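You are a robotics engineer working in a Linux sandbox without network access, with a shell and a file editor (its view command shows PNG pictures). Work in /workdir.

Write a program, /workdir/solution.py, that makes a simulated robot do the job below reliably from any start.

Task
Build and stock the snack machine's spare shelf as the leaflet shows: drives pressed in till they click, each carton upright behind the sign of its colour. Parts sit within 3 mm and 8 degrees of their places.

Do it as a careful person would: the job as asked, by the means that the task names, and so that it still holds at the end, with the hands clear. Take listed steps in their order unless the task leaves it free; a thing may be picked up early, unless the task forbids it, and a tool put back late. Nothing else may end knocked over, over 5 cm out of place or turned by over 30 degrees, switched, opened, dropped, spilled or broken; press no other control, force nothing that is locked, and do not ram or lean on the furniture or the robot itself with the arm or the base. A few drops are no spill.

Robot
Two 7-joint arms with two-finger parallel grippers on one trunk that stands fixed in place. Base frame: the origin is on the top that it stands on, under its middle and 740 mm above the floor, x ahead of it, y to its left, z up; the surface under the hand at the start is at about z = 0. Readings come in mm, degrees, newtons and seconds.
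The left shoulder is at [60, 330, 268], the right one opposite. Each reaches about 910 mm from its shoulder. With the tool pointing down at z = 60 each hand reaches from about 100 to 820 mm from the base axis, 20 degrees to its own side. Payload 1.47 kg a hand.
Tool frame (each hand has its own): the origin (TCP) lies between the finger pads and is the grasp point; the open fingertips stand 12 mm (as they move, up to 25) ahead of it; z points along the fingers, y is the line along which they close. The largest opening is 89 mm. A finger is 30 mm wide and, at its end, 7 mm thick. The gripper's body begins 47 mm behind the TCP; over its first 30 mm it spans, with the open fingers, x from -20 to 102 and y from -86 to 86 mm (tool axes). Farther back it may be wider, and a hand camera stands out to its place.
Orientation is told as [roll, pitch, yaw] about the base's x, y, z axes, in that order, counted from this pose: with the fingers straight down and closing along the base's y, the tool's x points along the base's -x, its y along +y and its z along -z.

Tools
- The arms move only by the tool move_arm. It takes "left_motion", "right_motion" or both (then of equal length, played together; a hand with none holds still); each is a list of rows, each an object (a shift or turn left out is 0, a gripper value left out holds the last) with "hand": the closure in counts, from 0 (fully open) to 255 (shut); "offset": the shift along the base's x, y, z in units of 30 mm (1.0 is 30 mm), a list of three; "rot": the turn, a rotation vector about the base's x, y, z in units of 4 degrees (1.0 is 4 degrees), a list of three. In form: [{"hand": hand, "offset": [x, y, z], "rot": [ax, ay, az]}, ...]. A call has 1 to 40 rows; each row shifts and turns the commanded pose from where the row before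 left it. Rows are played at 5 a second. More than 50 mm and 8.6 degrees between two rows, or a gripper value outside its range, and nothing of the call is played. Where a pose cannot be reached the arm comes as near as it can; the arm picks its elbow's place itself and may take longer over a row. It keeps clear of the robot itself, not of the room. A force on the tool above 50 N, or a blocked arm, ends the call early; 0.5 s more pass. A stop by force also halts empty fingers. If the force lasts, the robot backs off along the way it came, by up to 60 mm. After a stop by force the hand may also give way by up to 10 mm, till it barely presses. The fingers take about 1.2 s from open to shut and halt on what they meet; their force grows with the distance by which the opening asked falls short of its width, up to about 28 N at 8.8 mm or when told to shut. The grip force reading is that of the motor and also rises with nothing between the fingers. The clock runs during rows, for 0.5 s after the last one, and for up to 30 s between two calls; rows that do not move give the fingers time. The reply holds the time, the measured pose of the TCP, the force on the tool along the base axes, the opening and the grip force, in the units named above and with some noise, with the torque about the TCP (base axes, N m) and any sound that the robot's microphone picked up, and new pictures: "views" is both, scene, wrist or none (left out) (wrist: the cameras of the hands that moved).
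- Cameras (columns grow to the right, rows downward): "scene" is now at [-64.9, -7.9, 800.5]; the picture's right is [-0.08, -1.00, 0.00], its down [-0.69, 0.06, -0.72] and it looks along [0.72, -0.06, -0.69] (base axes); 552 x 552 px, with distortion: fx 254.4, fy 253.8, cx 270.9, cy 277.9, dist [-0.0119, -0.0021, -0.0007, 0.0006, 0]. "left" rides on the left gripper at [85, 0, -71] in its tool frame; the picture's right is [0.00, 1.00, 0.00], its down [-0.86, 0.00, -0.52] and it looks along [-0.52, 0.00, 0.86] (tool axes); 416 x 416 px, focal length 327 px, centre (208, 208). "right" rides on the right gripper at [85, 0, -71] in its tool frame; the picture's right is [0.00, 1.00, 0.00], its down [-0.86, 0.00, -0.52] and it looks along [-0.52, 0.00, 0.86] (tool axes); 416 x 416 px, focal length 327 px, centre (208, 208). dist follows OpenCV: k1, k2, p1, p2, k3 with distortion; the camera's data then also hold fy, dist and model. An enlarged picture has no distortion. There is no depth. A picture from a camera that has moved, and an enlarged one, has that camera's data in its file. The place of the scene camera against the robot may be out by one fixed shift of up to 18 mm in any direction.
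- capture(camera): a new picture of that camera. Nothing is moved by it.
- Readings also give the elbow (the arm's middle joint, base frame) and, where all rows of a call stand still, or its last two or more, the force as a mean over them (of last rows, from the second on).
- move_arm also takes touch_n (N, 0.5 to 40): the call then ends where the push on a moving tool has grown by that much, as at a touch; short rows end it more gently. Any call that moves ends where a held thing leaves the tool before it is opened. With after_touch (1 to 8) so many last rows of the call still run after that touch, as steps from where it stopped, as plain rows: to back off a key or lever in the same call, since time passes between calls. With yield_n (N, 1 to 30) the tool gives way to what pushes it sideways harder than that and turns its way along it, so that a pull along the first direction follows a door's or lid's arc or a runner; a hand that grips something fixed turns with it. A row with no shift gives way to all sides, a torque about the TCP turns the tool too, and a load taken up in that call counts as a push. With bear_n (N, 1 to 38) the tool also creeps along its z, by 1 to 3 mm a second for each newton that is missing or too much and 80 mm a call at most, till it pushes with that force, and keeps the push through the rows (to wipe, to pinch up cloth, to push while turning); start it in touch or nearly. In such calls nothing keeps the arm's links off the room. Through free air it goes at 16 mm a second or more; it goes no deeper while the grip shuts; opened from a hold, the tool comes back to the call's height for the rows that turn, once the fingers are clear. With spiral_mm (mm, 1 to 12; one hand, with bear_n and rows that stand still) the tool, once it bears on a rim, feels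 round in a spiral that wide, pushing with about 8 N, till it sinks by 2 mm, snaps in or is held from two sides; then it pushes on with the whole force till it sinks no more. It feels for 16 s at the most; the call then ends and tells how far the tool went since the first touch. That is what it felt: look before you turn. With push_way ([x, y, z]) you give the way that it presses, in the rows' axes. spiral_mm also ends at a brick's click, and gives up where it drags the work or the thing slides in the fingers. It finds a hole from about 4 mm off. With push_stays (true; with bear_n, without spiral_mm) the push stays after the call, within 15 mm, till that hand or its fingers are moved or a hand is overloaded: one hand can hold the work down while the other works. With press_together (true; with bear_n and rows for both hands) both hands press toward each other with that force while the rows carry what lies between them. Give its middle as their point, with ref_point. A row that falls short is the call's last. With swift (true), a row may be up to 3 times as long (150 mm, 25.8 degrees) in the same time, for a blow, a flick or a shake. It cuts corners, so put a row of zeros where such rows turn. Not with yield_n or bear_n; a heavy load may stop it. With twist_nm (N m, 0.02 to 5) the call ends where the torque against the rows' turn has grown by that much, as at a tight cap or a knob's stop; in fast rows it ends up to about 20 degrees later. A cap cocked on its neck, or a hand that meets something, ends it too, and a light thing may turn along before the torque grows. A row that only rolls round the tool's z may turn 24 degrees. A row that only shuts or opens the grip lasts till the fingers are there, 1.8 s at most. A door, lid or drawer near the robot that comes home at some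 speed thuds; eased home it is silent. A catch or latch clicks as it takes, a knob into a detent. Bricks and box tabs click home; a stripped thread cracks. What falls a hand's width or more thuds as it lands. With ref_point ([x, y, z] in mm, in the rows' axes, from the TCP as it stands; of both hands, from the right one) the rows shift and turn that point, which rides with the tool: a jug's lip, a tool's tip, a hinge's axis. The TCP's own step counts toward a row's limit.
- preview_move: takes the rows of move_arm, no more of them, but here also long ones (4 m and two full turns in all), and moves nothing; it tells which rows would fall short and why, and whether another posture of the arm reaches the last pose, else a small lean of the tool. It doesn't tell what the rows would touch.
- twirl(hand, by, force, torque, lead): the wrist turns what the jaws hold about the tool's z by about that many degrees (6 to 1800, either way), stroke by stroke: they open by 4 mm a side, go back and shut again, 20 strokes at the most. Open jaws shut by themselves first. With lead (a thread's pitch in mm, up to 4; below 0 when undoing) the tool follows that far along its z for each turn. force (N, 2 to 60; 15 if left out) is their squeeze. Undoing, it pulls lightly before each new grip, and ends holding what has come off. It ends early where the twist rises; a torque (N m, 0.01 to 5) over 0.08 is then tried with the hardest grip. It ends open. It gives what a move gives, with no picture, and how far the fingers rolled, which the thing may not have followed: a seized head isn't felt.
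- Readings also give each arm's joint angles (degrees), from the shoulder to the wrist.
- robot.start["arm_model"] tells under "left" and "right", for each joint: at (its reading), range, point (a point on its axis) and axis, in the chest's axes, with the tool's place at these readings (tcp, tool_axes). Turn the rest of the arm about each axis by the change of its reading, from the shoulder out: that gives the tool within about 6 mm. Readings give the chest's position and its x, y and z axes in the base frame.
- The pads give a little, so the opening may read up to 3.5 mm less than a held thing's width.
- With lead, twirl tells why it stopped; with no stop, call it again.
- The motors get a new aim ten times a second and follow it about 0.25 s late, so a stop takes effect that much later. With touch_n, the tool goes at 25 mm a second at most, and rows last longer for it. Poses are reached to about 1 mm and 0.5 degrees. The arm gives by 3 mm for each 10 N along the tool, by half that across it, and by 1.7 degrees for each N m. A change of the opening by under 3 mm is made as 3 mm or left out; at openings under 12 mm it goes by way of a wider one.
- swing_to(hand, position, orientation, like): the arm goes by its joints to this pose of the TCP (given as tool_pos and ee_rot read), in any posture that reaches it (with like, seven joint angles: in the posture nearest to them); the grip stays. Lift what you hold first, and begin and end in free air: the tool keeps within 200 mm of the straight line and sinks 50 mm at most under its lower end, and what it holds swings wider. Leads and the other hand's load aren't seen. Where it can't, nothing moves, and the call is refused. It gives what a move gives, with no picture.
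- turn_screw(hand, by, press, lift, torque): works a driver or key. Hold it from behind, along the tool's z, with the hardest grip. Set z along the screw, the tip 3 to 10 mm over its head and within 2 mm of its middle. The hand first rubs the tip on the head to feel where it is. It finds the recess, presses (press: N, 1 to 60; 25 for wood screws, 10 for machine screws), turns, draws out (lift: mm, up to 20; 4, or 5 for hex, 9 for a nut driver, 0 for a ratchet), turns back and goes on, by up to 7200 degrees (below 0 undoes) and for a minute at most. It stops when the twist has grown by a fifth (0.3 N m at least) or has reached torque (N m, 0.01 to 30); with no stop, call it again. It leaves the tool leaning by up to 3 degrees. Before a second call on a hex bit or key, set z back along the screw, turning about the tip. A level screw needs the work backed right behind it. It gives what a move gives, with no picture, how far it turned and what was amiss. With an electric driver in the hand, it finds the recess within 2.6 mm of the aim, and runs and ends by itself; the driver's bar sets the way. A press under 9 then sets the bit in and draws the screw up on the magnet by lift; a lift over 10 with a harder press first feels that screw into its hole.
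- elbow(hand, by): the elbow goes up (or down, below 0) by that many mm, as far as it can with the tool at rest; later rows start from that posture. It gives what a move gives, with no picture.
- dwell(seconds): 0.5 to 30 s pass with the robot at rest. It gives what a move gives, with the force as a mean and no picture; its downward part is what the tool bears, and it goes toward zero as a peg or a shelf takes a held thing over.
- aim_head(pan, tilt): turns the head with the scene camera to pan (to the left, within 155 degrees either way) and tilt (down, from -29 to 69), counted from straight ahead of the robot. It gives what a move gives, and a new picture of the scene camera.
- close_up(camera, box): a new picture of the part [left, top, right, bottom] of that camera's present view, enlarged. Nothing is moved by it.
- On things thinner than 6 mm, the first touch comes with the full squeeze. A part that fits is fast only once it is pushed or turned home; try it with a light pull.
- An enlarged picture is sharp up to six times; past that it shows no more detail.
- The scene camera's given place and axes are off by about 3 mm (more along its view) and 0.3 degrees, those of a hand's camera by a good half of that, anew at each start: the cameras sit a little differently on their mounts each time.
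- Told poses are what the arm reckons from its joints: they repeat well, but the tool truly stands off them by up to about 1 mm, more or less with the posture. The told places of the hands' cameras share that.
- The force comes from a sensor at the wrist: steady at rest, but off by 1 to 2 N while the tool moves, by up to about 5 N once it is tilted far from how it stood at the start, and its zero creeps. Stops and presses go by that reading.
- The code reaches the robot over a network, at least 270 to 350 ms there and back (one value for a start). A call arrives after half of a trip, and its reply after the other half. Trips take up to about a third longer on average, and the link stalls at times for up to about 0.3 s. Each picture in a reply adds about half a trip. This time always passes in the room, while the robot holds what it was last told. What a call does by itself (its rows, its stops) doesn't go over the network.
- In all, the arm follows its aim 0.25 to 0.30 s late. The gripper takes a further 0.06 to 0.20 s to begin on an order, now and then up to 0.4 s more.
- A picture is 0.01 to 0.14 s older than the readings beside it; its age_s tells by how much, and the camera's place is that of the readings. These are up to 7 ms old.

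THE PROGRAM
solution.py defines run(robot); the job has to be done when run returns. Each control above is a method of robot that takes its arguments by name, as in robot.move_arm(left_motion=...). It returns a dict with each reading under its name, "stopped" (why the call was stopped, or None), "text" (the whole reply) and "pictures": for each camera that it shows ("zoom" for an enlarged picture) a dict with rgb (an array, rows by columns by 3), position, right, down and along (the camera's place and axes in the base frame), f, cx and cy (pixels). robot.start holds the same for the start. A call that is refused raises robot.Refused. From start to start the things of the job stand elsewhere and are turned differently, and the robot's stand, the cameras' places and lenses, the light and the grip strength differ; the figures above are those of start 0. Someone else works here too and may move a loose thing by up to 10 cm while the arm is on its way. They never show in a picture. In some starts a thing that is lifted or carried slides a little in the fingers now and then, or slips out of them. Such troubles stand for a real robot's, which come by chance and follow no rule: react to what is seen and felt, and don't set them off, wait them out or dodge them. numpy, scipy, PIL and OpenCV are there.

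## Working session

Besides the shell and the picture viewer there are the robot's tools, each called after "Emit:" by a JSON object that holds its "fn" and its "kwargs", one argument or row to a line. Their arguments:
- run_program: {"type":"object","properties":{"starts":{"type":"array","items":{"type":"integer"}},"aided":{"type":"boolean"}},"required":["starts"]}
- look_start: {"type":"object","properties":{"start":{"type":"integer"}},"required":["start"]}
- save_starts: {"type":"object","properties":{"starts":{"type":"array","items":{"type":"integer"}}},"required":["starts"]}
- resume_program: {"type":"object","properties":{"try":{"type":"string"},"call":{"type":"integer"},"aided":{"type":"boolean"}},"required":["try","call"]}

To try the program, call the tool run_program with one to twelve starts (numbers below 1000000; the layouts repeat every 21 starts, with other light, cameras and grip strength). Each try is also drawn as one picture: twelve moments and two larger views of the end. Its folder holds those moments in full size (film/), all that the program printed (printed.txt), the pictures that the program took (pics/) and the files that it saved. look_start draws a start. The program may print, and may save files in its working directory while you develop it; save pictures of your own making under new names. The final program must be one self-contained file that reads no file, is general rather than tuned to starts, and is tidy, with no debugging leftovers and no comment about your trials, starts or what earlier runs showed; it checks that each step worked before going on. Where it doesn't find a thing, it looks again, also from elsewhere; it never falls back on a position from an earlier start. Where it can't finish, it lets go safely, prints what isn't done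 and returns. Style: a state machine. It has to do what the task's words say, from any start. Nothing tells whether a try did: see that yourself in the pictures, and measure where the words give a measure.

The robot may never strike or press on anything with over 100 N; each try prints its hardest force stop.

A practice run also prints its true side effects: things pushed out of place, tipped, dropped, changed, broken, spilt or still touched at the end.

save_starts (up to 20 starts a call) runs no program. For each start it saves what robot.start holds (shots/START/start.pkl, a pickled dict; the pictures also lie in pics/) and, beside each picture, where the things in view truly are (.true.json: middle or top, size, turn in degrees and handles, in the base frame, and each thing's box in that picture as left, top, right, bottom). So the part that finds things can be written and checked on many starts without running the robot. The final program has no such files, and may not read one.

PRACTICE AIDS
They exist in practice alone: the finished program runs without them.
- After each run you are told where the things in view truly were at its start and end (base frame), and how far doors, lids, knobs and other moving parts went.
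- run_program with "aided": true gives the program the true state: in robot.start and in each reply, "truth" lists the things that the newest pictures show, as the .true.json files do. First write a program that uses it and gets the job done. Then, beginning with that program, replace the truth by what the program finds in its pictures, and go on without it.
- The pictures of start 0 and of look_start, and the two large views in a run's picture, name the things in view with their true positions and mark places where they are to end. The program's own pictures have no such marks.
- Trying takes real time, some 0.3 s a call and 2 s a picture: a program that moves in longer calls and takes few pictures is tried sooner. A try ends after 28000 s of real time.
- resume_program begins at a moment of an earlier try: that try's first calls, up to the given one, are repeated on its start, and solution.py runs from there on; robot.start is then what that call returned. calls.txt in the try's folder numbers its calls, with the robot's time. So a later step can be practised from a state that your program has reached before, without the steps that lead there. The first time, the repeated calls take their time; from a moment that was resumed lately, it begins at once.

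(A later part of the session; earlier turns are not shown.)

```bash
cd /workdir && cat src/d_find.py src/e_arm.py
```

```text
# ---------------------------------------------------------------- finding and fitting

def spread(x, y, z, roll, pitch, yaw):
    """Standard deviations of a pose, from mm and degrees."""
    return np.array([x, y, z, *np.radians([roll, pitch, yaw])])


LYING_FLAT = spread(20, 20, 0.02, 0.005, 0.005, 10)
LYING_ANYHOW = spread(20, 20, 3, 10, 10, 15)
IN_FINGERS = spread(4, 0.4, 4, 0.5, 5, 0.5)
ON_MOUNT = spread(2.5, 2.5, 4, 0.4, 0.4, 0.4)
ON_HEAD = spread(15, 15, 15, 0.4, 0.4, 0.4)


def difference(pose, other, about):
    """The shift and turn, in the frame `about`, that take `other` to `pose`."""
    step = inverse(about) @ pose @ inverse(other) @ about
    return np.concatenate([step[:3, 3], cv2.Rodrigues(step[:3, :3])[0][:, 0]])


def adjust(unknowns, outlines, scale, slack=0.0):
    """Move bodies and camera mounts so that the outlines meet the edges that were found for them.

    Each unknown is (body or camera, the pose it is expected at, frame of its spread, its spread).
    With slack, each picture may be off as a whole by about that many pixels.
    """
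    size = 6 * len(unknowns)
    for _ in range(5):
        matrix, vector = np.zeros((size, size)), np.zeros(size)
        for body, outline in outlines:
            misses = outline.misses(body.pose)
            slopes = np.zeros((len(misses), size))
            for index, (thing, _, about, _) in enumerate(unknowns):
                if thing is body:
                    slopes[:, 6 * index:6 * index + 6] = outline.slopes(body.pose, about)
                elif thing is outline.view.camera:
                    slopes[:, 6 * index:6 * index + 6] = -outline.slopes(body.pose, outline.view.told)
            weights = outline.weights(misses, scale) / max(1.0, len(misses) / 60)
            weighted = slopes.T * weights
            if slack:
                shifts = outline.normals.T * weights
                weighted -= weighted @ outline.normals @ np.linalg.solve(shifts @ outline.normals + np.eye(2) / slack ** 2, shifts)
            matrix += weighted @ slopes
            vector += weighted @ misses
        for index, (thing, expected, about, deviation) in enumerate(unknowns):
            rows = np.arange(6 * index, 6 * index + 6)
            matrix[rows, rows] += deviation ** -2
            vector[rows] += difference(thing.mount if isinstance(thing, Camera) else thing.pose, expected, about) / deviation ** 2
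        for step, (thing, _, about, _) in zip(-np.linalg.solve(matrix, vector).reshape(-1, 6), unknowns):
            if isinstance(thing, Camera):
                thing.mount = nudged(about, step) @ thing.mount
            else:
                thing.pose = nudged(about, step) @ inverse(about) @ thing.pose


def fit(body, views, others, deviation, about=None, spans=(6, 4, 2.5), slack=0.0):
    """Refine a body's pose on the edges in these views; gives the share of its outline that was found."""
    about = frame(body.centre) if about is None else about
    unknowns = [(body, body.pose, about, deviation)]
    spacing = 6 if body.shape.radius > 140 else 3
    for span in spans:
        outlines = [Outline(view, body, others, spacing).search(span) for view in views]
        adjust(unknowns, [(body, outline) for outline in outlines], span / 2.5, slack)
    found = np.concatenate([outline.agreement(body.pose) for outline in outlines])
    return float(found.sum()) / max(len(found), 20)


def calibrate(camera, deviation, views, deck, deck_deviation, others, tools=()):
    """Fit a camera's mount and the deck together; for a hand camera, its open fingertips help."""
    unknowns = [(deck, deck.pose, frame(deck.centre), deck_deviation), (camera, camera.mount, np.eye(4), deviation)]
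    fingers = [(Body(FINGERTIPS, tool), view) for tool, view in zip(tools, views)]
    for span, finger_span in ((6, 0), (4, 0), (3, 7), (2.5, 4), (2, 2)):
        outlines = [(deck, Outline(view, deck, others, 6).search(span)) for view in views]
        outlines += [(body, Outline(view, body, [], 3).search(finger_span)) for body, view in fingers if finger_span]
        adjust(unknowns, outlines, max(span, finger_span) / 2.5)
    return float(np.concatenate([outline.agreement(body.pose) for body, outline in outlines]).mean())


def spins(first, last, step):
    return [turn(Z, yaw) for yaw in np.arange(first, last, step)]


def resting(shape, axes, x, y, level):
    """The pose of a shape that lies with these axes on this level, its middle over (x, y)."""
    middle = axes @ shape.centre
    return frame((x - middle[0], y - middle[1], level - (shape.vertices @ axes[2]).min()), axes)


def open_labels(view, known):
    """A view's labels, less the floor and what known bodies account for."""
    labels = view.labels.copy()
    labels[view.cover(view.extra, grow=6) | view.cover(known, grow=1) | ~view.cover([TABLE])] = LABELS.index("hidden")
    return labels


def shadow_of(shape, pose, eye, level, corner, size, grain):
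    """The materials of a shape, as the eye sees them against a level plane."""
    canvas = np.zeros((size, size), np.uint8)
    pieces = [apply(pose, corners) for corners in shape.corners]
    order = range(len(pieces)) if len(pieces) > 5 else np.argsort([-np.linalg.norm(p.mean(0) - eye) for p in pieces])
    for index in order:
        rays = pieces[index] - eye
        spots = eye[:2] + rays[:, :2] * (level - eye[2]) / np.minimum(rays[:, 2:], -1)
        paint(canvas, np.clip((spots - corner) / grain, -2000, 2000), MATERIAL[shape.materials[index]] + 1)
    return canvas


def matches(shape, attitudes, sights, seed, reach, grain):
    """For each attitude, the place within reach of the seed where the shape suits the labels best.

    Sights are pairs of a view and its labels. Gives (area in mm2 that speaks for it, pose), best first.
    """
    steps = np.round(np.broadcast_to(reach, 2) / grain).astype(int)
    poses = [resting(shape, axes, *seed) for axes in attitudes]
    scores = np.zeros((len(poses), 2 * steps[1] + 1, 2 * steps[0] + 1), np.float32)
    for view, labels in sights:
        middle = np.mean([apply(pose, shape.centre) for pose in poses], axis=0)
        rays = np.vstack([apply(pose, shape.vertices) for pose in poses[::3]]) - view.origin
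        spots = view.origin[:2] + rays[:, :2] * (middle[2] - view.origin[2]) / np.minimum(rays[:, 2:], -1)
        half = math.ceil(min(np.abs(spots - middle[:2]).max(), 3 * shape.radius) / grain) + 1
        grid = np.stack(np.meshgrid(*[middle[k] + grain * np.arange(-half - steps[k], half + steps[k] + 1) for k in (0, 1)],
                                    middle[2:]), -1)[:, :, 0]
        pixels = np.float32(view.project(grid))
        evidence = {name: cv2.remap(cv2.blur(SUPPORT[name][labels], (2, 2)), pixels[..., 0] + 0.5, pixels[..., 1] + 0.5,
                                    cv2.INTER_LINEAR) for name in set(shape.materials)}
        for score, pose in zip(scores, poses):
            canvas = shadow_of(shape, pose, view.origin, middle[2], middle[:2] - half * grain, 2 * half + 1, grain)
            for name, values in evidence.items():
                score += cv2.matchTemplate(values, np.float32(canvas == MATERIAL[name] + 1), cv2.TM_CCORR)
    found = []
    for score, pose in zip(scores, poses):
        row, column = np.unravel_index(np.argmax(score), score.shape)
        found.append((float(score[row, column]) * grain ** 2, shifted(pose, (*((column, row) - steps) * grain, 0))))
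    return sorted(found, key=lambda match: -match[0])


def support_for(body, sights):
    """The area (mm2) of a body's silhouettes that the labels speak for, and their whole area in sight."""
    score = area = 0.0
    for view, labels in sights:
        canvas = np.zeros(labels.shape, np.uint8)
        pieces = [apply(body.pose, corners) for corners in body.shape.corners]
        for index in np.argsort([-np.linalg.norm(piece.mean(0) - view.origin) for piece in pieces]):
            paint(canvas, np.clip(view.project(pieces[index]), -4000, 4000), index + 1)
        pixel = (view.local(body.centre)[2] / view.f) ** 2
        for index, name in enumerate(body.shape.materials):
            under = labels[(canvas == index + 1) & (labels != LABELS.index("hidden"))]
            score, area = score + pixel * SUPPORT[name][under].sum(), area + pixel * len(under)
    return score, area


def blobs(sights, label, height, least):
    """Where the patches with this label lie, if at this height; the largest first."""
    found = []
    for view, labels in sights:
        mask = cv2.morphologyEx(np.uint8(labels == LABELS.index(label)), cv2.MORPH_OPEN, np.ones((3, 3), np.uint8))
        _, _, stats, centres = cv2.connectedComponentsWithStats(mask)
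        for pixels, centre in zip(stats[1:, cv2.CC_STAT_AREA], centres[1:]):
            place = view.on_level(centre, height)
            area = pixels * (view.local(place)[2] / view.f) ** 2
            if least < area < 20000 and np.all((place[:2] > WORKTOP[0]) & (place[:2] < WORKTOP[1])):
                found.append((area, place))
    return [place for _, place in sorted(found, key=lambda blob: -blob[0])]


def level_at(bodies, x, y):
    """Height of the table, tray or deck floor at this place."""
    level = 0.0
    for body in bodies:
        local = apply(inverse(body.pose), (x, y, 0))
        if body.shape.radius > 140 and body.shape.high[2] < 30 and np.all(np.abs(local[:2] - body.shape.centre[:2])
                                                                          < body.shape.high[:2] - body.shape.centre[:2]):
            level = max(level, body.shape.piece_high[0, 2])
    return level


def settle(part, views, others):
    """Fit a loose part; if it comes out nearly flat on its support, lay it flat. Gives the share of outline found."""
    share = fit(part, views, others, LYING_ANYHOW, spans=(7, 5, 3, 2), slack=1.0)
    free = part.pose
    axes = min((aligning(free[:3, :3] @ rest[2], Z) for rest in part.kind.rests + [ON_BACK, ON_SIDES[1]]), key=angle_of)
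    level = level_at(others, *part.centre[:2])
    if angle_of(axes) < 6 and abs(part.vertices[:, 2].min() - level) < 7:
        part.pose = resting(part.shape, axes @ free[:3, :3], *part.centre[:2], level)
        flat_share = fit(part, views, others, spread(20, 20, 1.5, 0.01, 0.01, 10), spans=(3, 2))
        if flat_share > share - 0.08:
            part.pose = shifted(part.pose, Z * (level - part.vertices[:, 2].min()))
            return flat_share
        part.pose = free
    return share


def locate(part, views, others, seed, reach=36):
    """Find how a part lies near the seed. Gives the evidence for it (mm2), or 0 if it is not there."""
    sights = [(view, open_labels(view, [body for body in others if isinstance(body, Part)])) for view in views]
    level = level_at(others, *seed[:2])
    attitudes = [spin @ rest for rest in part.kind.rests for spin in spins(0, 360, 12)]
    tried, best = [], (0, None)
    found = matches(part.shape, attitudes, sights, (*seed[:2], level), reach, 2.0)
    for score, pose in found:
        if len(tried) == 4 or score < 0.75 * found[0][0] or score <= 0:
            break
        if any(angle_of(inverse(other) @ pose @ flip) < 30 for other in tried for flip in part.kind.flips):
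            continue
        tried.append(pose)
        part.pose = pose
        share = settle(part, views, others)
        score, area = support_for(part, sights)
        if share > 0.58 and score > 0.35 * area and score * (0.5 + share) > best[0]:
            best = score * (0.5 + share), part.pose
    part.pose = best[1]
    return best[0]


def read_lanes(view, leaflet):
    """The colours of the lanes from left to right, as the leaflet's plan shows them, or None."""
    across, up = np.meshgrid(*[np.arange(*limits) for limits in PLAN_PANEL])
    pixels = view.project(apply(leaflet.pose @ BOARD, np.stack([across, up, 0 * up], -1)))
    labels = np.where(view.inside(pixels), label_colours(view.sample(pixels)), 0)
    masks = {colour: labels == LABELS.index(colour) for colour in LANE_COLOURS}
    if min(mask.sum() for mask in masks.values()) < 60:
        return None
    middles = {colour: np.median(across[mask]) for colour, mask in masks.items()}
    return sorted(middles, key=middles.get) if np.diff(sorted(middles.values())).min() > 15 else None

# ---------------------------------------------------------------- the arms

class Chain:
    """Kinematics of one arm, from the model that the robot tells."""

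    def __init__(self, model, chest):
        self.at, self.range = np.array(model["at"]), np.array(model["range"])
        self.points = apply(chest, model["point"])
        self.axes = np.array([unit(chest[:3, :3] @ axis) for axis in np.array(model["axis"])])
        self.tool = chest @ frame(model["tcp"], Rotation.from_matrix(np.array(model["tool_axes"]).T).as_matrix())
        self.shoulder, self.sense = self.points[0], np.sign(self.axes[0, 2])
        self.span = np.linalg.norm(np.diff(self.points[[1, 3, 5]], axis=0), axis=1).sum()
        wrist = apply(inverse(self.tool), self.points[5])
        self.wrist_back, self.wrist_aside = -wrist[2], np.linalg.norm(wrist[:2])

    def slack(self, poses):
        """About how much farther the arm could stretch than these tool poses ask."""
        out = poses[..., :3, 3] - self.wrist_back * poses[..., :3, 2] - self.shoulder
        along = np.sum(out * poses[..., :3, 2], -1)
        return self.span - np.hypot(along, np.sqrt(np.maximum(np.sum(out * out, -1) - along ** 2, 0)) - self.wrist_aside)

    def forward(self, angles):
        axes, place = np.eye(3), np.zeros(3)
        points, lines = np.empty((7, 3)), np.empty((7, 3))
        for joint in range(7):
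            points[joint], lines[joint] = axes @ self.points[joint] + place, axes @ self.axes[joint]
            axes = axes @ turn(self.axes[joint], angles[joint] - self.at[joint])
            place = points[joint] - axes @ self.points[joint]
        return frame(place, axes) @ self.tool, points, lines

    def bearing(self, pose):
        """Direction from the shoulder to the wrist, in degrees."""
        wrist = apply(pose, (0, 0, -230)) - self.shoulder
        return math.degrees(math.atan2(wrist[1], wrist[0]))

    def solve(self, pose, swivel=0.0):
        """Joint angles for a tool pose with the elbow up, or None."""
        if self.slack(pose) < 0:
            return None
        angles = np.array([self.sense * self.bearing(pose) - swivel, 20, swivel, 95, 0, 75, 0.0])
        tool = self.forward(angles)[0]
        angles[6] = -self.sense * wrap(heading(pose) - heading(tool))
        free = [0, 1, 3, 4, 5, 6]
        for _ in range(25):
            tool, points, lines = self.forward(angles)
            error = np.concatenate([pose[:3, 3] - tool[:3, 3], 200 * cv2.Rodrigues(pose[:3, :3] @ tool[:3, :3].T)[0][:, 0]])
            if np.linalg.norm(error) < 0.5:
                angles[6] = wrap(angles[6])
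                inside = (angles > self.range[:, 0] + 4) & (angles < self.range[:, 1] - 4)
                return angles if inside[:6].all() and abs(angles[6]) < 168 and angles[3] > 30 else None
            slopes = np.hstack([np.cross(lines, tool[:3, 3] - points), 200 * lines]).T[:, free]
            step = np.degrees(np.linalg.solve(slopes.T @ slopes + 60 * np.eye(6), slopes.T @ error))
            angles[free] += step * min(1.0, 25 / np.abs(step).max())
            angles[3] = max(angles[3], 26)
        return None

    def links(self, angles):
        """Points along the upper arm, the forearm and the wrist."""
        tool, points, _ = self.forward(angles)
        joints = [points[1], points[3], points[4], apply(tool, (0, 0, -230))]
        return np.vstack([np.linspace(a, b, 9)[1:] for a, b in zip(joints, joints[1:])])


def lean_of(pose):
    """The rotation that takes a tool pointing straight down to this one's direction."""
    return aligning(-Z, pose[:3, 2])


def heading(pose):
    """The tool's yaw once its lean is taken out."""
    return yaw_of(lean_of(pose).T @ pose[:3, :3] @ DOWN)


def straight(start, end, step=45.0, spin=None):
    """Poses on the straight way from start to end; `spin` is the turn about the vertical, if not the short one."""
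    spin = wrap(heading(end) - heading(start)) if spin is None else spin
    leans = rotvec(lean_of(start)), rotvec(lean_of(end))

    def poses(count):
        return [frame(start[:3, 3] * (1 - s) + end[:3, 3] * s,
                      cv2.Rodrigues(leans[0] * (1 - s) + leans[1] * s)[0] @ tool_axes(heading(start) + spin * s))
                for s in np.linspace(0, 1, count + 1)]

    trial = poses(8)
    turning = 8 * max(angle_of(a[:3, :3].T @ b[:3, :3]) for a, b in zip(trial, trial[1:]))
    return poses(max(1, math.ceil(max(np.linalg.norm(end[:3, 3] - start[:3, 3]) / step, turning / 8.3))))[1:]


def looking_at(point, distance, yaw, pitch):
    """The tool pose whose camera has the point in its middle."""
    axes = tool_axes(yaw, pitch)
    return frame(np.asarray(point, float) - axes @ (CAMERA_PLACE + CAMERA_ALONG * distance), axes)


def counts_for(width):
    return 255 if width <= 0 else int(round(np.clip((WIDEST - width) / 0.35, 0, 255)))


class Arm:
    """One arm with its gripper and camera."""

    def __init__(self, cell, side):
        self.cell, self.side = cell, side
        start = cell.robot.start
        self.chain = Chain(start["arm_model"][side], frame(start["chest position"], np.array(start["chest axes"]).T))
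        self.sign = 1 if side == "left" else -1
        self.aim = self.pose  # the commanded pose, which the arm settles around
        self.rest = frame((420, self.sign * 430, 370), tool_axes(self.sign * 150))
        self.camera, self.bracket = Camera(), inverse(self.pose) @ told_pose(start["pictures"][side])
        self.wide = View(start["pictures"][side], self.camera, self.pose @ self.bracket)
        self.held, self.grip = None, None  # the part in the fingers and its pose in the tool's frame

    def read(self, name):
        return np.array(self.cell.readings[f"{self.side}_{name}"], float)

    @property
    def pose(self):
        roll, pitch, yaw = self.read("ee_rot")
        return frame(self.read("tool_pos"), tool_axes(yaw, pitch, roll))

    @property
    def width(self):
        return float(self.read("gripper_width"))

    @property
    def fingers(self):
        return Body(finger_shape(int(np.clip(round(self.width), 0, 89))), self.pose)

    @property
    def bulk(self):
        """Corners of the hand and of what it holds, in the tool's frame."""
        load = [apply(self.grip, self.held.shape.vertices)] if self.held else []
        return np.vstack([self.fingers.shape.vertices, HAND.vertices] + load)

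    def is_at(self, pose, within=2.5):
        return np.linalg.norm(self.pose[:3, 3] - pose[:3, 3]) < within and angle_of(inverse(self.pose) @ pose) < within

    def strain(self, pose, leaflet):
        """What it costs the arm to hold this pose; infinite if it is out of reach or too near the leaflet."""
        angles = self.chain.solve(pose)
        if angles is None:
            return math.inf
        gap = gap_to_sheet(leaflet, self.chain.links(angles))
        return math.inf if gap < 64 else max(0, 45 - angles[3]) / 20 + (max(0, 95 - gap) / 20) ** 2

    def skeleton(self, pose):
        """Points along the middle of the arm and the hand, for a pose within reach."""
        angles = self.chain.solve(pose)
        hand = apply(pose, [(0, 0, 0), (0, 0, -75), (0, 0, -150), CAMERA_PLACE])
        return hand if angles is None else np.vstack([self.chain.links(angles), hand])

    def spin_to(self, pose):
        """The turn about the vertical to this pose that keeps the last joint within its range."""
        short = wrap(heading(pose) - heading(self.aim))
        angles = self.chain.solve(pose)
        last = angles[6] if angles is not None else self.sign * (heading(pose) - self.chain.bearing(pose)) % 360 - 180
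        wanted = self.sign * (last - self.read("joint angles")[6]) + self.chain.bearing(pose) - self.chain.bearing(self.aim)
        return short + 360 * round((wanted - short) / 360)

    def rows(self, poses):
        return [{"offset": ((b[:3, 3] - a[:3, 3]) / 30).tolist(),
                 "rot": (np.degrees(rotvec(b[:3, :3] @ a[:3, :3].T)) / 4).tolist()}
                for a, b in zip([self.aim] + poses, poses)]

    def arrived(self, aim, trust=0.2):
        """Keep the estimate of the commanded pose in step with the measured one."""
        pose = self.pose
        off = np.concatenate([pose[:3, 3] - aim[:3, 3], rotvec(pose[:3, :3] @ aim[:3, :3].T)])
        self.aim = frame(aim[:3, 3] + trust * off[:3], cv2.Rodrigues(trust * off[3:])[0] @ aim[:3, :3])

    def follow(self, poses, opening=None, **options):
        """Move through the poses, one row each. Ends at the first stop and gives the last reply."""
        for first in range(0, len(poses), 40):
            part = poses[first:first + 40]
            rows = self.rows(part)
            if opening is not None:
                rows[0]["hand"] = counts_for(opening)
            reply = self.cell.call("move_arm", **{f"{self.side}_motion": rows}, **options)
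            if reply["stopped"] or np.linalg.norm(self.pose[:3, 3] - part[-1][:3, 3]) > 5:
                self.aim = self.pose
            else:
                self.arrived(part[-1])
            if reply["stopped"]:
                break
        return reply

    def move(self, pose, step=45.0, **options):
        return self.follow(straight(self.aim, pose, step), **options)

    def set_opening(self, width):
        return self.cell.call("move_arm", **{f"{self.side}_motion": [{"hand": counts_for(width)}]})

    def look(self):
        picture = self.follow([self.aim], views="wrist")["pictures"][self.side]
        return View(picture, self.camera, self.pose @ self.bracket, [self.fingers])
```

```bash
cd /workdir && cat src/f_plan.py
```

```text
# ---------------------------------------------------------------- planning

CRUISE = 120.0  # hands and loads pass this high over the table


class Relief:
    """The heights of bodies over the table, on a grid of 1 mm."""

    CORNER, SIZE = np.array([0, -850]), np.array([950, 1700])

    def __init__(self, bodies):
        self.heights, self.widened = np.zeros(self.SIZE, np.float32), {}
        for body in bodies:
            for corners, planes in zip(body.shape.corners, body.shape.planes):
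                self.add(apply(body.pose, corners), planes @ inverse(body.pose))

    def add(self, corners, planes):
        low = np.clip(np.floor(corners[:, :2].min(0) - self.CORNER), 0, self.SIZE - 1).astype(int)
        high = np.clip(np.ceil(corners[:, :2].max(0) - self.CORNER), 0, self.SIZE - 1).astype(int) + 1
        x, y = np.ogrid[low[0]:high[0], low[1]:high[1]]
        top = np.full(high - low, corners[:, 2].max())
        for a, b, c, d in planes[planes[:, 2] > 0.2]:
            top = np.minimum(top, -(a * (x + self.CORNER[0]) + b * (y + self.CORNER[1]) + d) / c)
        under = np.zeros(high - low, np.uint8)
        paint(under, (corners[:, :2] - self.CORNER - low)[:, ::-1], 1)
        patch = self.heights[low[0]:high[0], low[1]:high[1]]
        np.maximum(patch, top * under, out=patch, casting="unsafe")

    def under(self, points, margin):
        """The greatest height within this margin of each point."""
        if margin not in self.widened:
            outline = cv2.MORPH_ELLIPSE if margin < 10 else cv2.MORPH_RECT
            self.widened[margin] = cv2.dilate(self.heights, cv2.getStructuringElement(outline, (2 * margin + 1,) * 2))
        cells = np.clip(points[:, :2] - self.CORNER + 0.5, 0, self.SIZE - 1).astype(int)
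        return self.widened[margin][cells[:, 0], cells[:, 1]]

    def room(self, points, margin):
        return float((points[:, 2] - self.under(points, margin)).min())

    def tightness(self, points):
        """What it costs to bring these points down from above; infinite if they would touch something."""
        cost = math.inf
        for margin, price in ((1, 2.5), (3, 0.7), (5, 0.25), (9, 0.0)):
            if self.room(points, margin) < 1.5:
                break
            cost = price
        return cost


class Hold:
    """A way to hold a part: `tool` is the tool's pose in the part's frame."""

    def __init__(self, tool, width, cost):
        self.tool, self.width, self.cost = tool, width, cost
        self.feelers = apply(tool, gripper_corners(self.opening(3.5)))

    def opening(self, gap):
        return round(min(max(self.width + 2 * gap, 13), WIDEST))


@functools.cache
def holds_for(kind):
    """Pinches all round each pair of faces, with their cost: small or lopsided contacts cost more."""
    holds, middle = [], next(iter(kind.shapes.values())).centre
    for index, ranges, dislike in kind.faces:
        axis, width, centre = np.eye(3)[index], round(np.ptp(ranges[index])), ranges.mean(1)
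        lines = [np.arange(a + 0.5, b, 1.0) if k != index else centre[k:k + 1] for k, (a, b) in enumerate(ranges)]
        face = np.stack(np.meshgrid(*lines), -1).reshape(-1, 3) - centre
        for angle in range(0, 360, 10):
            ahead = turn(axis, angle) @ (Y if index == 2 else -Z)
            aside = np.cross(axis, ahead)
            along, across = face @ ahead, face @ aside
            for offset in np.array([0, -0.3, 0.3, -0.7, 0.7]) * min(across.max(), 60):
                strip = np.abs(across - offset) < 14
                for depth in (9, 14, 20, 27):
                    tip = along[strip].min() + depth
                    touch = face[strip & (along < tip - 1)]
                    if len(touch) < 60 or tip > along.max() + 6:
                        continue
                    lopsided = abs((touch.mean(0) + centre - middle) @ aside)
                    place = centre + aside * offset + ahead * (tip - tip_length(width))
                    holds += [Hold(frame(place, np.column_stack([aside * side, axis * side, ahead])), width,
                                   dislike + 200 / len(touch) + lopsided / 20 + abs(offset) / 40) for side in (1, -1)]
    return holds


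def tilt_of(tool):
    return angle_between(tool[:3, 2], -Z)


def way_out(tool):
    """The direction in which open fingers leave a part: as nearly upward as lies between them."""
    return unit(Z - tool[:3, 1] * tool[2, 1])


class Transfer:
    """One carry: an arm takes the part with a hold and puts it down at a pose, which may be its place."""

    def __init__(self, arm, hold, take_opening, leave_opening, target, cost):
        self.arm, self.hold, self.target, self.cost = arm, hold, target, cost
        self.take_opening, self.leave_opening = take_opening, leave_opening
        self.final = False


class Planner:
    """Plans how to bring one part to its place past the other bodies, setting it down on the way if need be."""

    GOOD_ENOUGH, EXTRA_CARRY, STEEPEST, PATIENCE = 4.0, 2.0, 72, 1500

    def __init__(self, part, arms, others, leaflet, goals, spots, shunned=()):
        self.part, self.arms, self.leaflet, self.goals = part, arms, leaflet, goals
        self.relief = Relief(others)
        self.holds = [hold for hold in holds_for(part.kind) if hold not in shunned]
        self.tools = np.array([hold.tool for hold in self.holds])
        self.costs = np.array([hold.cost for hold in self.holds])
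        self.feelers = np.array([hold.feelers for hold in self.holds])
        self.spots = spots
        self.known = {}

    def rough(self, pose, comfort, rise):
        """For each arm and hold, the cost of its tilt with the part at this pose; infinite if plainly impossible."""
        tools = pose @ self.tools
        tilts = np.degrees(np.arccos(np.clip(-tools[:, 2, 2], -1, 1)))
        raised = tools + frame(Z * rise) - np.eye(4)
        fits = np.array([arm.chain.slack(raised) > 2 for arm in self.arms])
        fits &= (tilts < self.STEEPEST) & (np.abs(tools[:, 2, 1]) < 0.6)
        rest = np.flatnonzero(fits.any(0))
        points = apply(pose, self.feelers[rest].reshape(-1, 3))
        blocked = (points[:, 2] - self.relief.under(points, 1) < 1.5).reshape(len(rest), self.feelers.shape[1]).any(1)
        fits[:, rest[blocked]] = False
        return np.where(fits, (tilts / comfort) ** 2, np.inf)

    def clears_part(self, pose, tool, hold, opening):
        """Whether the gripper gets to and from the hold without brushing the part itself."""
        shape, out = self.part.shape, way_out(tool) @ pose[:3, :3]
        fingers, shut = (apply(hold.tool, finger_shape(width).skin) for width in (opening, hold.width + 2))
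        return (shape.gap(shut, 3) > 0.3 and shape.gap(apply(hold.tool, HAND.skin), 3) > 1
                and HAND.gap(apply(inverse(hold.tool), shape.skin), 3) > 1
                and all(shape.gap(fingers + out * rise, 3) > 1.5 for rise in (0, 6, 12, 20, 30, 45)))

    def room_for(self, pose, hold, gaps):
        """The cost and the opening for the gripper to be at the part at this pose."""
        key = (pose.tobytes(), hold, gaps)
            tool, options = pose @ hold.tool, []
            for gap, price in gaps:
                points = apply(tool, gripper_points(hold.width, hold.opening(gap)))
                if abs(tool[2, 1]) > 0.05:
                    points = np.vstack([points, points + 30 * way_out(tool)])
                options.append((price + self.relief.tightness(points), hold.opening(gap)))
            self.known[key] = next((option for option in sorted(options) if option[0] < math.inf
                                    and self.clears_part(pose, tool, hold, option[1])), (math.inf, None))

    def reach_cost(self, arm, pose, hold):
        key = (pose.tobytes(), hold, arm)
            tool = pose @ hold.tool
            self.known[key] = arm.strain(tool, self.leaflet)
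            if self.known[key] < math.inf:
                self.known[key] = max(self.known[key], arm.strain(shifted(tool, Z * CRUISE), self.leaflet))

    def transfer(self, start, targets, comfort, limit):
        """The cheapest carry from a pose to one of the targets, if there is one below the limit."""
        best, taking = None, self.costs + self.rough(start, 35, CRUISE)
        if taking.min() >= limit:
            return None
        bounds = np.array([taking + self.rough(target, comfort, CRUISE) for target in targets])
        order = np.argsort(bounds, axis=None)[:self.PATIENCE]
        for which, side, index in zip(*np.unravel_index(order, bounds.shape)):
            arm, hold, target, cost = self.arms[side], self.holds[index], targets[which], bounds[which, side, index]
            if cost >= limit:
                break
            take, take_opening = self.room_for(start, hold, ((8, 0), (4, 0.6)))
            cost += take + (0.0 if arm.sign * (start[1, 3] - target[1, 3]) > 0 else 0.5)
            if cost < limit:
                leave, leave_opening = self.room_for(target, hold, ((6, 0), (3.5, 0.2)))
                cost += leave
            for pose in (start, target):
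                cost += self.reach_cost(arm, pose, hold) if cost < limit else 0
            if cost < limit:
                best, limit = Transfer(arm, hold, take_opening, leave_opening, target, cost), cost - 0.1
        return best

    def stages(self, axes):
        """Poses with these axes, turned every way, on the free spots."""
        for x, y in self.spots:
            level = float(self.relief.under(np.array([[x, y]]), 1)[0])
            poses = [resting(self.part.shape, spin @ axes, x, y, level) for spin in spins(0, 360, 30)]
            feet = np.vstack([apply(pose, self.part.shape.vertices) for pose in poses])
            if level <= TRAY_TOP and np.ptp([*self.relief.under(feet, 12), *self.relief.under(feet, 1), level]) < 1:
                yield poses

    def plan(self, start, carries=3):
        """The first carry of the cheapest way found; its cost is that of the whole way."""
        best = self.transfer(start, self.goals, 15, 12)
        if best:
            best.final = True
        if carries == 1 or self.part.kind.thin or best and best.cost < self.GOOD_ENOUGH:
            return best
        rests = sorted(self.part.kind.rests + [ON_BACK, ON_SIDES[1]], key=lambda rest: -rest[2] @ start[2, :3])
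        options = [(UPRIGHT, 1)] + [(rests[0], carries - 1)] * (rests[0] is not UPRIGHT and carries > 2)
        options += [(rest, 2) for rest in self.part.kind.rests[1:3] if carries > 2 and rest is not rests[0]]
        for axes, further in options:
            found = 0
            for poses in itertools.islice(self.stages(axes), 40):
                first = self.transfer(start, poses, 35, (best.cost if best else 30) - self.EXTRA_CARRY - 0.5)
                rest = first and self.plan(first.target, further)
                if rest and (not best or first.cost + rest.cost + self.EXTRA_CARRY < best.cost):
                    best, first.cost = first, first.cost + rest.cost + self.EXTRA_CARRY
                found += bool(rest)
                if found == (5 if further == 1 else 2):
                    break
            if best and best.cost < 11:
                break
        return best
```

```bash
cd /workdir && cat src/g_cell.py
```

```text
# ---------------------------------------------------------------- the robot among the things

DECK_DRIFT = spread(4, 4, 0.02, 0.005, 0.005, 1.0)
VIEW_DRIFT = spread(1, 1, 1, 0.01, 0.01, 0.01)
IN_RACK = spread(0.4, 0.4, 0.1, 0.5, 0.05, 0.3)
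IN_PLACE = spread(2, 2, 2, 3, 3, 3)
FIXED = spread(*[0.01] * 6)


class Cell:
    """The robot, and what it has seen of the things around it."""

    def __init__(self, robot):
        self.robot, self.readings = robot, robot.start
        self.left, self.right = self.arms = [Arm(self, "left"), Arm(self, "right")]
        self.head, self.panorama = Camera(), None
        self.deck, self.leaflet = Body(DECK, None, "deck"), Body(LEAFLET, None, "leaflet")
        self.tray, self.rack = Body(PLAIN_TRAY, None, "tray"), Body(RACK_TRAY, None, "rack")
        self.clutter, self.sounds = [], ""
        self.parts = [Part(kind, colour) for kind in KINDS.values() for colour in kind.shapes
                      for _ in range(len(PLACES[kind.name]) // len(kind.shapes))]

    def call(self, name, **arguments):
        reply = getattr(self.robot, name)(**arguments)
        if "left_tool_pos" in reply:
            self.readings = reply
        self.sounds += str(reply.get("heard") or "")
        for arm in self.arms:
            if arm.held:
                arm.held.pose = arm.pose @ arm.grip
        return reply

    def bodies(self, *less):
        things = [self.deck, self.leaflet, self.tray, self.rack] + self.clutter + self.parts
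        return [thing for thing in things if thing.pose is not None and thing not in less]

    def scenery(self, *less):
        return [TABLE] + self.bodies(*less)

    # ---- moving

    def aloft(self, arm, pose):
        """This tool pose, raised so far that the hand and its load clear everything."""
        points = apply(pose, arm.bulk)
        rise = max(0.0, CRUISE - points[:, 2].min())
        if self.leaflet.pose is not None:
            while gap_to_sheet(self.leaflet, points + Z * rise) < 30:
                rise += 15
        return shifted(pose, Z * rise)

    def travel(self, arm, goal, opening=None):
        """Go up, across and down to a pose, with the other arm out of the way. Gives the last reply."""
        for other in self.arms:
            if other is not arm and goal is not arm.rest and not other.held:
                self.park(other)
        way = [arm.aim] + straight(arm.aim, goal, 40, arm.spin_to(goal))
        heights = np.array([self.aloft(arm, pose)[2, 3] for pose in way])
        heights = np.minimum(np.maximum.accumulate(heights), np.maximum.accumulate(heights[::-1])[::-1])
        corners = [arm.aim] + [shifted(pose, Z * (z - pose[2, 3])) for pose, z in zip(way, heights)] + [goal]
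        poses = [pose for a, b in zip(corners, corners[1:]) if np.abs(a - b).max() > 1e-3 for pose in straight(a, b, 48)]
        reply = arm.follow(poses or [goal], opening)
        return reply if reply["stopped"] or arm.is_at(goal) else arm.move(goal)

    def park(self, arm):
        if not arm.is_at(arm.rest, 10):
            self.travel(arm, arm.rest)

    # ---- looking

    def look_at(self, arm, point, distance, yaw, pitch):
        """A view of the point, from the nearest direction to the given one that the arm can take."""
        for swing, lean in itertools.product((0, 25, -25, 50, -50, 80, -80, 120, -120), (pitch, 0, -15)):
            pose = self.aloft(arm, looking_at(point, distance, yaw + swing, lean))
            if arm.chain.solve(pose) is not None and (self.leaflet.pose is None or arm.strain(pose, self.leaflet) < 2):
                self.travel(arm, pose, None if arm.held else WIDEST)
                return arm.look()
        return None

    def look_round(self, point, distance, first_yaw=90):
        """Views of a point from two sides, by the nearer hand."""
        arm = self.left if point[1] > 0 else self.right
        views = [self.look_at(arm, point, distance, arm.sign * yaw, 8) for yaw in (first_yaw, first_yaw + 90)]
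        return [view for view in views if view]

    def zoom(self, point, radius, arm=None):
        """An enlarged view of the surroundings of a point, from this arm's camera or else from the head."""
        wide = arm.wide if arm else self.panorama
        if arm:
            wide.told = arm.pose @ arm.bracket
        half = min(wide.f * radius / wide.local(point)[2], wide.size.min() / 2 - 1)
        middle = np.clip(wide.project(point), half, wide.size - half - 1)
        corners = [int(round(value)) for value in (*(middle - half), *(middle + half))]
        picture = self.call("close_up", camera=arm.side if arm else "scene", box=corners)["pictures"]["zoom"]
        hands = [other.fingers for other in self.arms] + [Body(HAND, other.pose) for other in self.arms if other is not arm]
        return View(picture, wide.camera, wide.told if arm else told_pose(picture), hands)

    def post_witness(self, busy, pose):
        """Bring the free hand to where its camera sees the face of a thin part at this pose. Gives that arm, or None."""
        arm = self.left if busy is self.right else self.right
        point = apply(pose, 30 * Z)
        taken = np.vstack([busy.skeleton(busy.pose), busy.skeleton(shifted(busy.pose, point - busy.pose[:3, 3]))])
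        options = []
        for bearing, distance in itertools.product(arm.sign * np.arange(40, 141, 10), (430, 500)):
            tool = looking_at(point, distance, bearing + 180, -22)
            cost = arm.strain(tool, self.leaflet) + 3 * abs(turn(Z, bearing)[:, 0] @ pose[:3, 0]) ** 2 + distance / 500
            if cost < math.inf and self.aloft(arm, tool)[2, 3] < tool[2, 3] + 1 and cdist(arm.skeleton(tool), taken).min() > 170:
                options.append((cost, tool))
        if not options:
            return None
        self.travel(arm, min(options, key=lambda option: option[0])[1], WIDEST)
        return arm

    def views_of(self, part, arm, witness=None):
        """Views of a part from the hand that is at it, from the head and from a witness."""
        radius = max(80, part.shape.radius + 30)
        return [arm.look(), self.zoom(part.centre, radius)] + ([self.zoom(part.centre, radius, witness)] if witness else [])

    def overview(self):
        """Views from the head of both halves of the table."""
        for arm in self.arms:
            if not arm.held:
                self.park(arm)
        if self.panorama is None:
            picture = self.call("aim_head", pan=0, tilt=57)["pictures"]["scene"]
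            self.panorama = View(picture, self.head, told_pose(picture))
        return [self.zoom((480, y, 0), 380) for y in (310, -310)]

    # ---- the deck, the trays and the leaflet

    def spot_deck(self, views):
        sights = [(view, open_labels(view, [])) for view in views]
        self.deck.pose = matches(DECK, spins(0, 360, 4), sights, (500, 0, 3.5), (170, 330), 4)[0][1]

    def match_deck(self, view, reach):
        yaw = yaw_of(self.deck.pose)
        self.deck.pose = matches(DECK, spins(yaw - 6, yaw + 7, 1.5), [(view, open_labels(view, []))],
                                 (*self.deck.pose[:2, 3], 3.5), reach, 2)[0][1]

    def calibrate_hand(self, arm):
        """Settle how the hand's camera sits, from three views of the deck."""
        sides = ((170, 0), (90, 22), (10, 0)) if arm is self.left else ((-150, 5), (-70, 22), (10, 0))
        views = [self.look_at(arm, self.deck.centre, 290, yaw, pitch) for yaw, pitch in sides]
        if None in views:
            return False
        arm.camera.mount = np.eye(4)
        self.match_deck(views[1], 40)
        tools = [view.extra[0].pose for view in views]
        return calibrate(arm.camera, ON_MOUNT, views, self.deck, LYING_FLAT, [TABLE], tools) > 0.6

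    def calibrate_head(self, views, seen):
        """Settle where the head's camera is, given where it first showed the deck."""
        told = views[0].told
        self.head.mount = inverse(told) @ shifted(told, self.deck.pose[:3, 3] - seen[:3, 3]) @ self.head.mount
        return calibrate(self.head, ON_HEAD, views, self.deck, FIXED, [TABLE]) > 0.5

    def spot_trays(self, views):
        sights = [(view, open_labels(view, [self.deck])) for view in views]
        for body, y in ((self.tray, 330), (self.rack, -300)):
            body.pose = matches(PLAIN_TRAY, spins(-20, 21, 2), sights, (490, y, 0), (120, 220), 4)[0][1]
            fit(body, views, [TABLE, self.deck], LYING_FLAT, spans=(6, 4, 2))

    def spot_leaflet(self):
        view = self.zoom((200, 0, 60), 400)
        sights = [(view, open_labels(view, [self.deck]))]
        self.leaflet.pose = resting(LEAFLET, np.eye(3), 200, 0, 0)
        for reach in (150, 30):
            self.leaflet.pose = matches(LEAFLET, spins(-24, 25, 3), sights, (*self.leaflet.centre[:2], 0), reach, 5)[0][1]
        fit(self.leaflet, [view], [TABLE], LYING_FLAT, spans=(10, 6, 3))

    def carry_along(self):
        """Keep the fitted parts with the deck."""
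        for part in self.parts:
            if part.place is not None:
                part.pose = self.deck.pose @ part.place

    def find_deck(self):
        """Look for the deck anew, from the head and then from close by."""
        self.spot_deck(self.overview())
        self.carry_along()
        arm = next((arm for arm in self.arms if arm.held), None) or (self.left if self.deck.centre[1] > 0 else self.right)
        view = self.look_at(arm, self.deck.centre, 300, arm.sign * 90, 15)
        return view is not None and self.follow_deck([view])

    def follow_deck(self, views):
        """Refit the deck on these views; false if it isn't where it was."""
        before = self.deck.pose
        found = fit(self.deck, views, self.scenery(), DECK_DRIFT, spans=(8, 5, 3)) > 0.4
        self.deck.pose = self.deck.pose if found else before
        self.carry_along()
        return found

    def fit_with_deck(self, part, views, expected, about, deviation):
        """Fit a part and the deck together, trusting the first view's pose. Gives the share of the part's outline found."""
        unknowns = [(self.deck, self.deck.pose, frame(self.deck.centre), DECK_DRIFT), (part, expected, about, deviation)]
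        for view in views[1:]:
            view.camera = copy.copy(view.camera)
            unknowns.append((view.camera, view.camera.mount, np.eye(4), VIEW_DRIFT))
        for span in (12, 7, 4, 2.5):
            outlines = [(body, Outline(view, body, self.scenery(), spacing).search(min(span, widest)))
                        for body, spacing, widest in ((part, 3, 12), (self.deck, 6, 5)) for view in views]
            adjust(unknowns, outlines, span / 2.5)
        found = np.concatenate([outline.agreement(part.pose, 2) for _, outline in outlines[:len(views)]])
        return found.sum() / max(len(found), 20)

    def sight_load(self, arm, views, grip):
        """Measure how the held part, first taken with this grip, now sits in the fingers."""
        share = self.fit_with_deck(arm.held, views, arm.pose @ grip, arm.pose, IN_FINGERS)
        arm.grip = inverse(arm.pose) @ arm.held.pose
        self.carry_along()
        return share

    # ---- the parts

    def in_rack(self, part):
        return any(np.linalg.norm(apply(inverse(self.rack.pose @ slot), part.pose[:3, 3])) < 9
                   and part.pose[2, 2] > 0.9 for slot in RACKS.get(part.kind.name, ()))

    def confirm(self, part, views):
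        """Whether a loose part still lies where it was seen; refines its pose."""
        before, others = part.pose, self.scenery(part)
        if self.in_rack(part):
            found = fit(part, views, others, IN_RACK, about=part.pose, spans=(5, 3), slack=2.0) > 0.3
        else:
            found = settle(part, views, others) > 0.5 and (part.colour == "steel" or self.colour_share(part, views) > 0.15)
        part.pose = part.pose if found else before
        return found

    @staticmethod
    def colour_share(part, views):
        score, area = support_for(part, [(view, open_labels(view, [])) for view in views])
        return score / max(area, 1.0)

    def count_rack(self, views):
        """Find the thin parts in the slots of the rack."""
        for name, slots in RACKS.items():
            for slot in [self.rack.pose @ slot for slot in slots]:
                missing = [Part(part.kind, part.colour, slot) for part in self.parts if part.kind.name == name and part.pose is None]
                if not missing or any(np.linalg.norm(body.pose[:3, 3] - slot[:3, 3]) < 15 for body in self.bodies(self.rack)):
                    continue
                best = max(missing, key=lambda part: self.colour_share(part, views))
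                if (name != "sign" or self.colour_share(best, views) > 0.1) and self.confirm(best, views):
                    next(part for part in self.parts if part.name == best.name and part.pose is None).pose = best.pose

    def seeds_for(self, part, views):
        """Places where these views show patches of the part's colour that nothing known accounts for."""
        known = [body for body in self.bodies(self.tray, self.rack, self.deck) if body not in self.clutter]
        label = {"black": "dark", "steel": "light", "white": "light"}.get(part.colour, part.colour)
        return blobs([(view, open_labels(view, known)) for view in views], label, 0.7 * part.shape.high[2], 200)

    def pick_out(self, views):
        """Find the missing parts that these views show."""
        for part in sorted(self.parts, key=lambda part: -np.prod(part.shape.high - part.shape.low)):
            if part.pose is None:
                tried = []
                for seed in self.seeds_for(part, views):
                    if len(tried) < 5 and all(np.linalg.norm(seed - other) > 25 for other in tried):
                        tried.append(seed)
                        if locate(part, views, self.scenery(part), seed):
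                            break

    def refresh(self, views):
        """Bring the loose parts up to date with these views."""
        for part in self.parts:
            if part.place is None and part.pose is not None:
                showing = [view for view in views if view.inside(view.project(part.vertices), 8).all()
                           and len(Outline(view, part, self.scenery()).points) > 20]
                if showing and not self.confirm(part, showing):
                    part.lose()
        self.count_rack(views)
        self.pick_out(views)

    def search(self, part):
        """Look for a missing part: where it was, then wherever the head sees its colour, then all over."""
        def places():
            if part.last_seen is not None:
                yield part.last_seen, 300, 90
            for seed in self.seeds_for(part, self.overview())[:4]:
                yield seed, 300, 45
            for y in (400, 130, -130, -400):
                yield (500, y, 20), 400, 20

        for point, distance, yaw in places():
            self.refresh(self.look_round(point, distance, yaw))
            if part.pose is not None:
                return True
        return False

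    def sits_right(self, part, views):
        """Whether a fitted part shows in its place."""
        part.pose = self.deck.pose @ part.place
        share = self.fit_with_deck(part, views, part.pose, frame(part.centre), IN_PLACE) if views else 0
        off = difference(part.pose, self.deck.pose @ part.place, frame(part.centre))
        self.carry_along()
        return share > 0.4 and np.linalg.norm(off[:3]) < 3 and np.linalg.norm(off[3:]) < math.radians(7)
```

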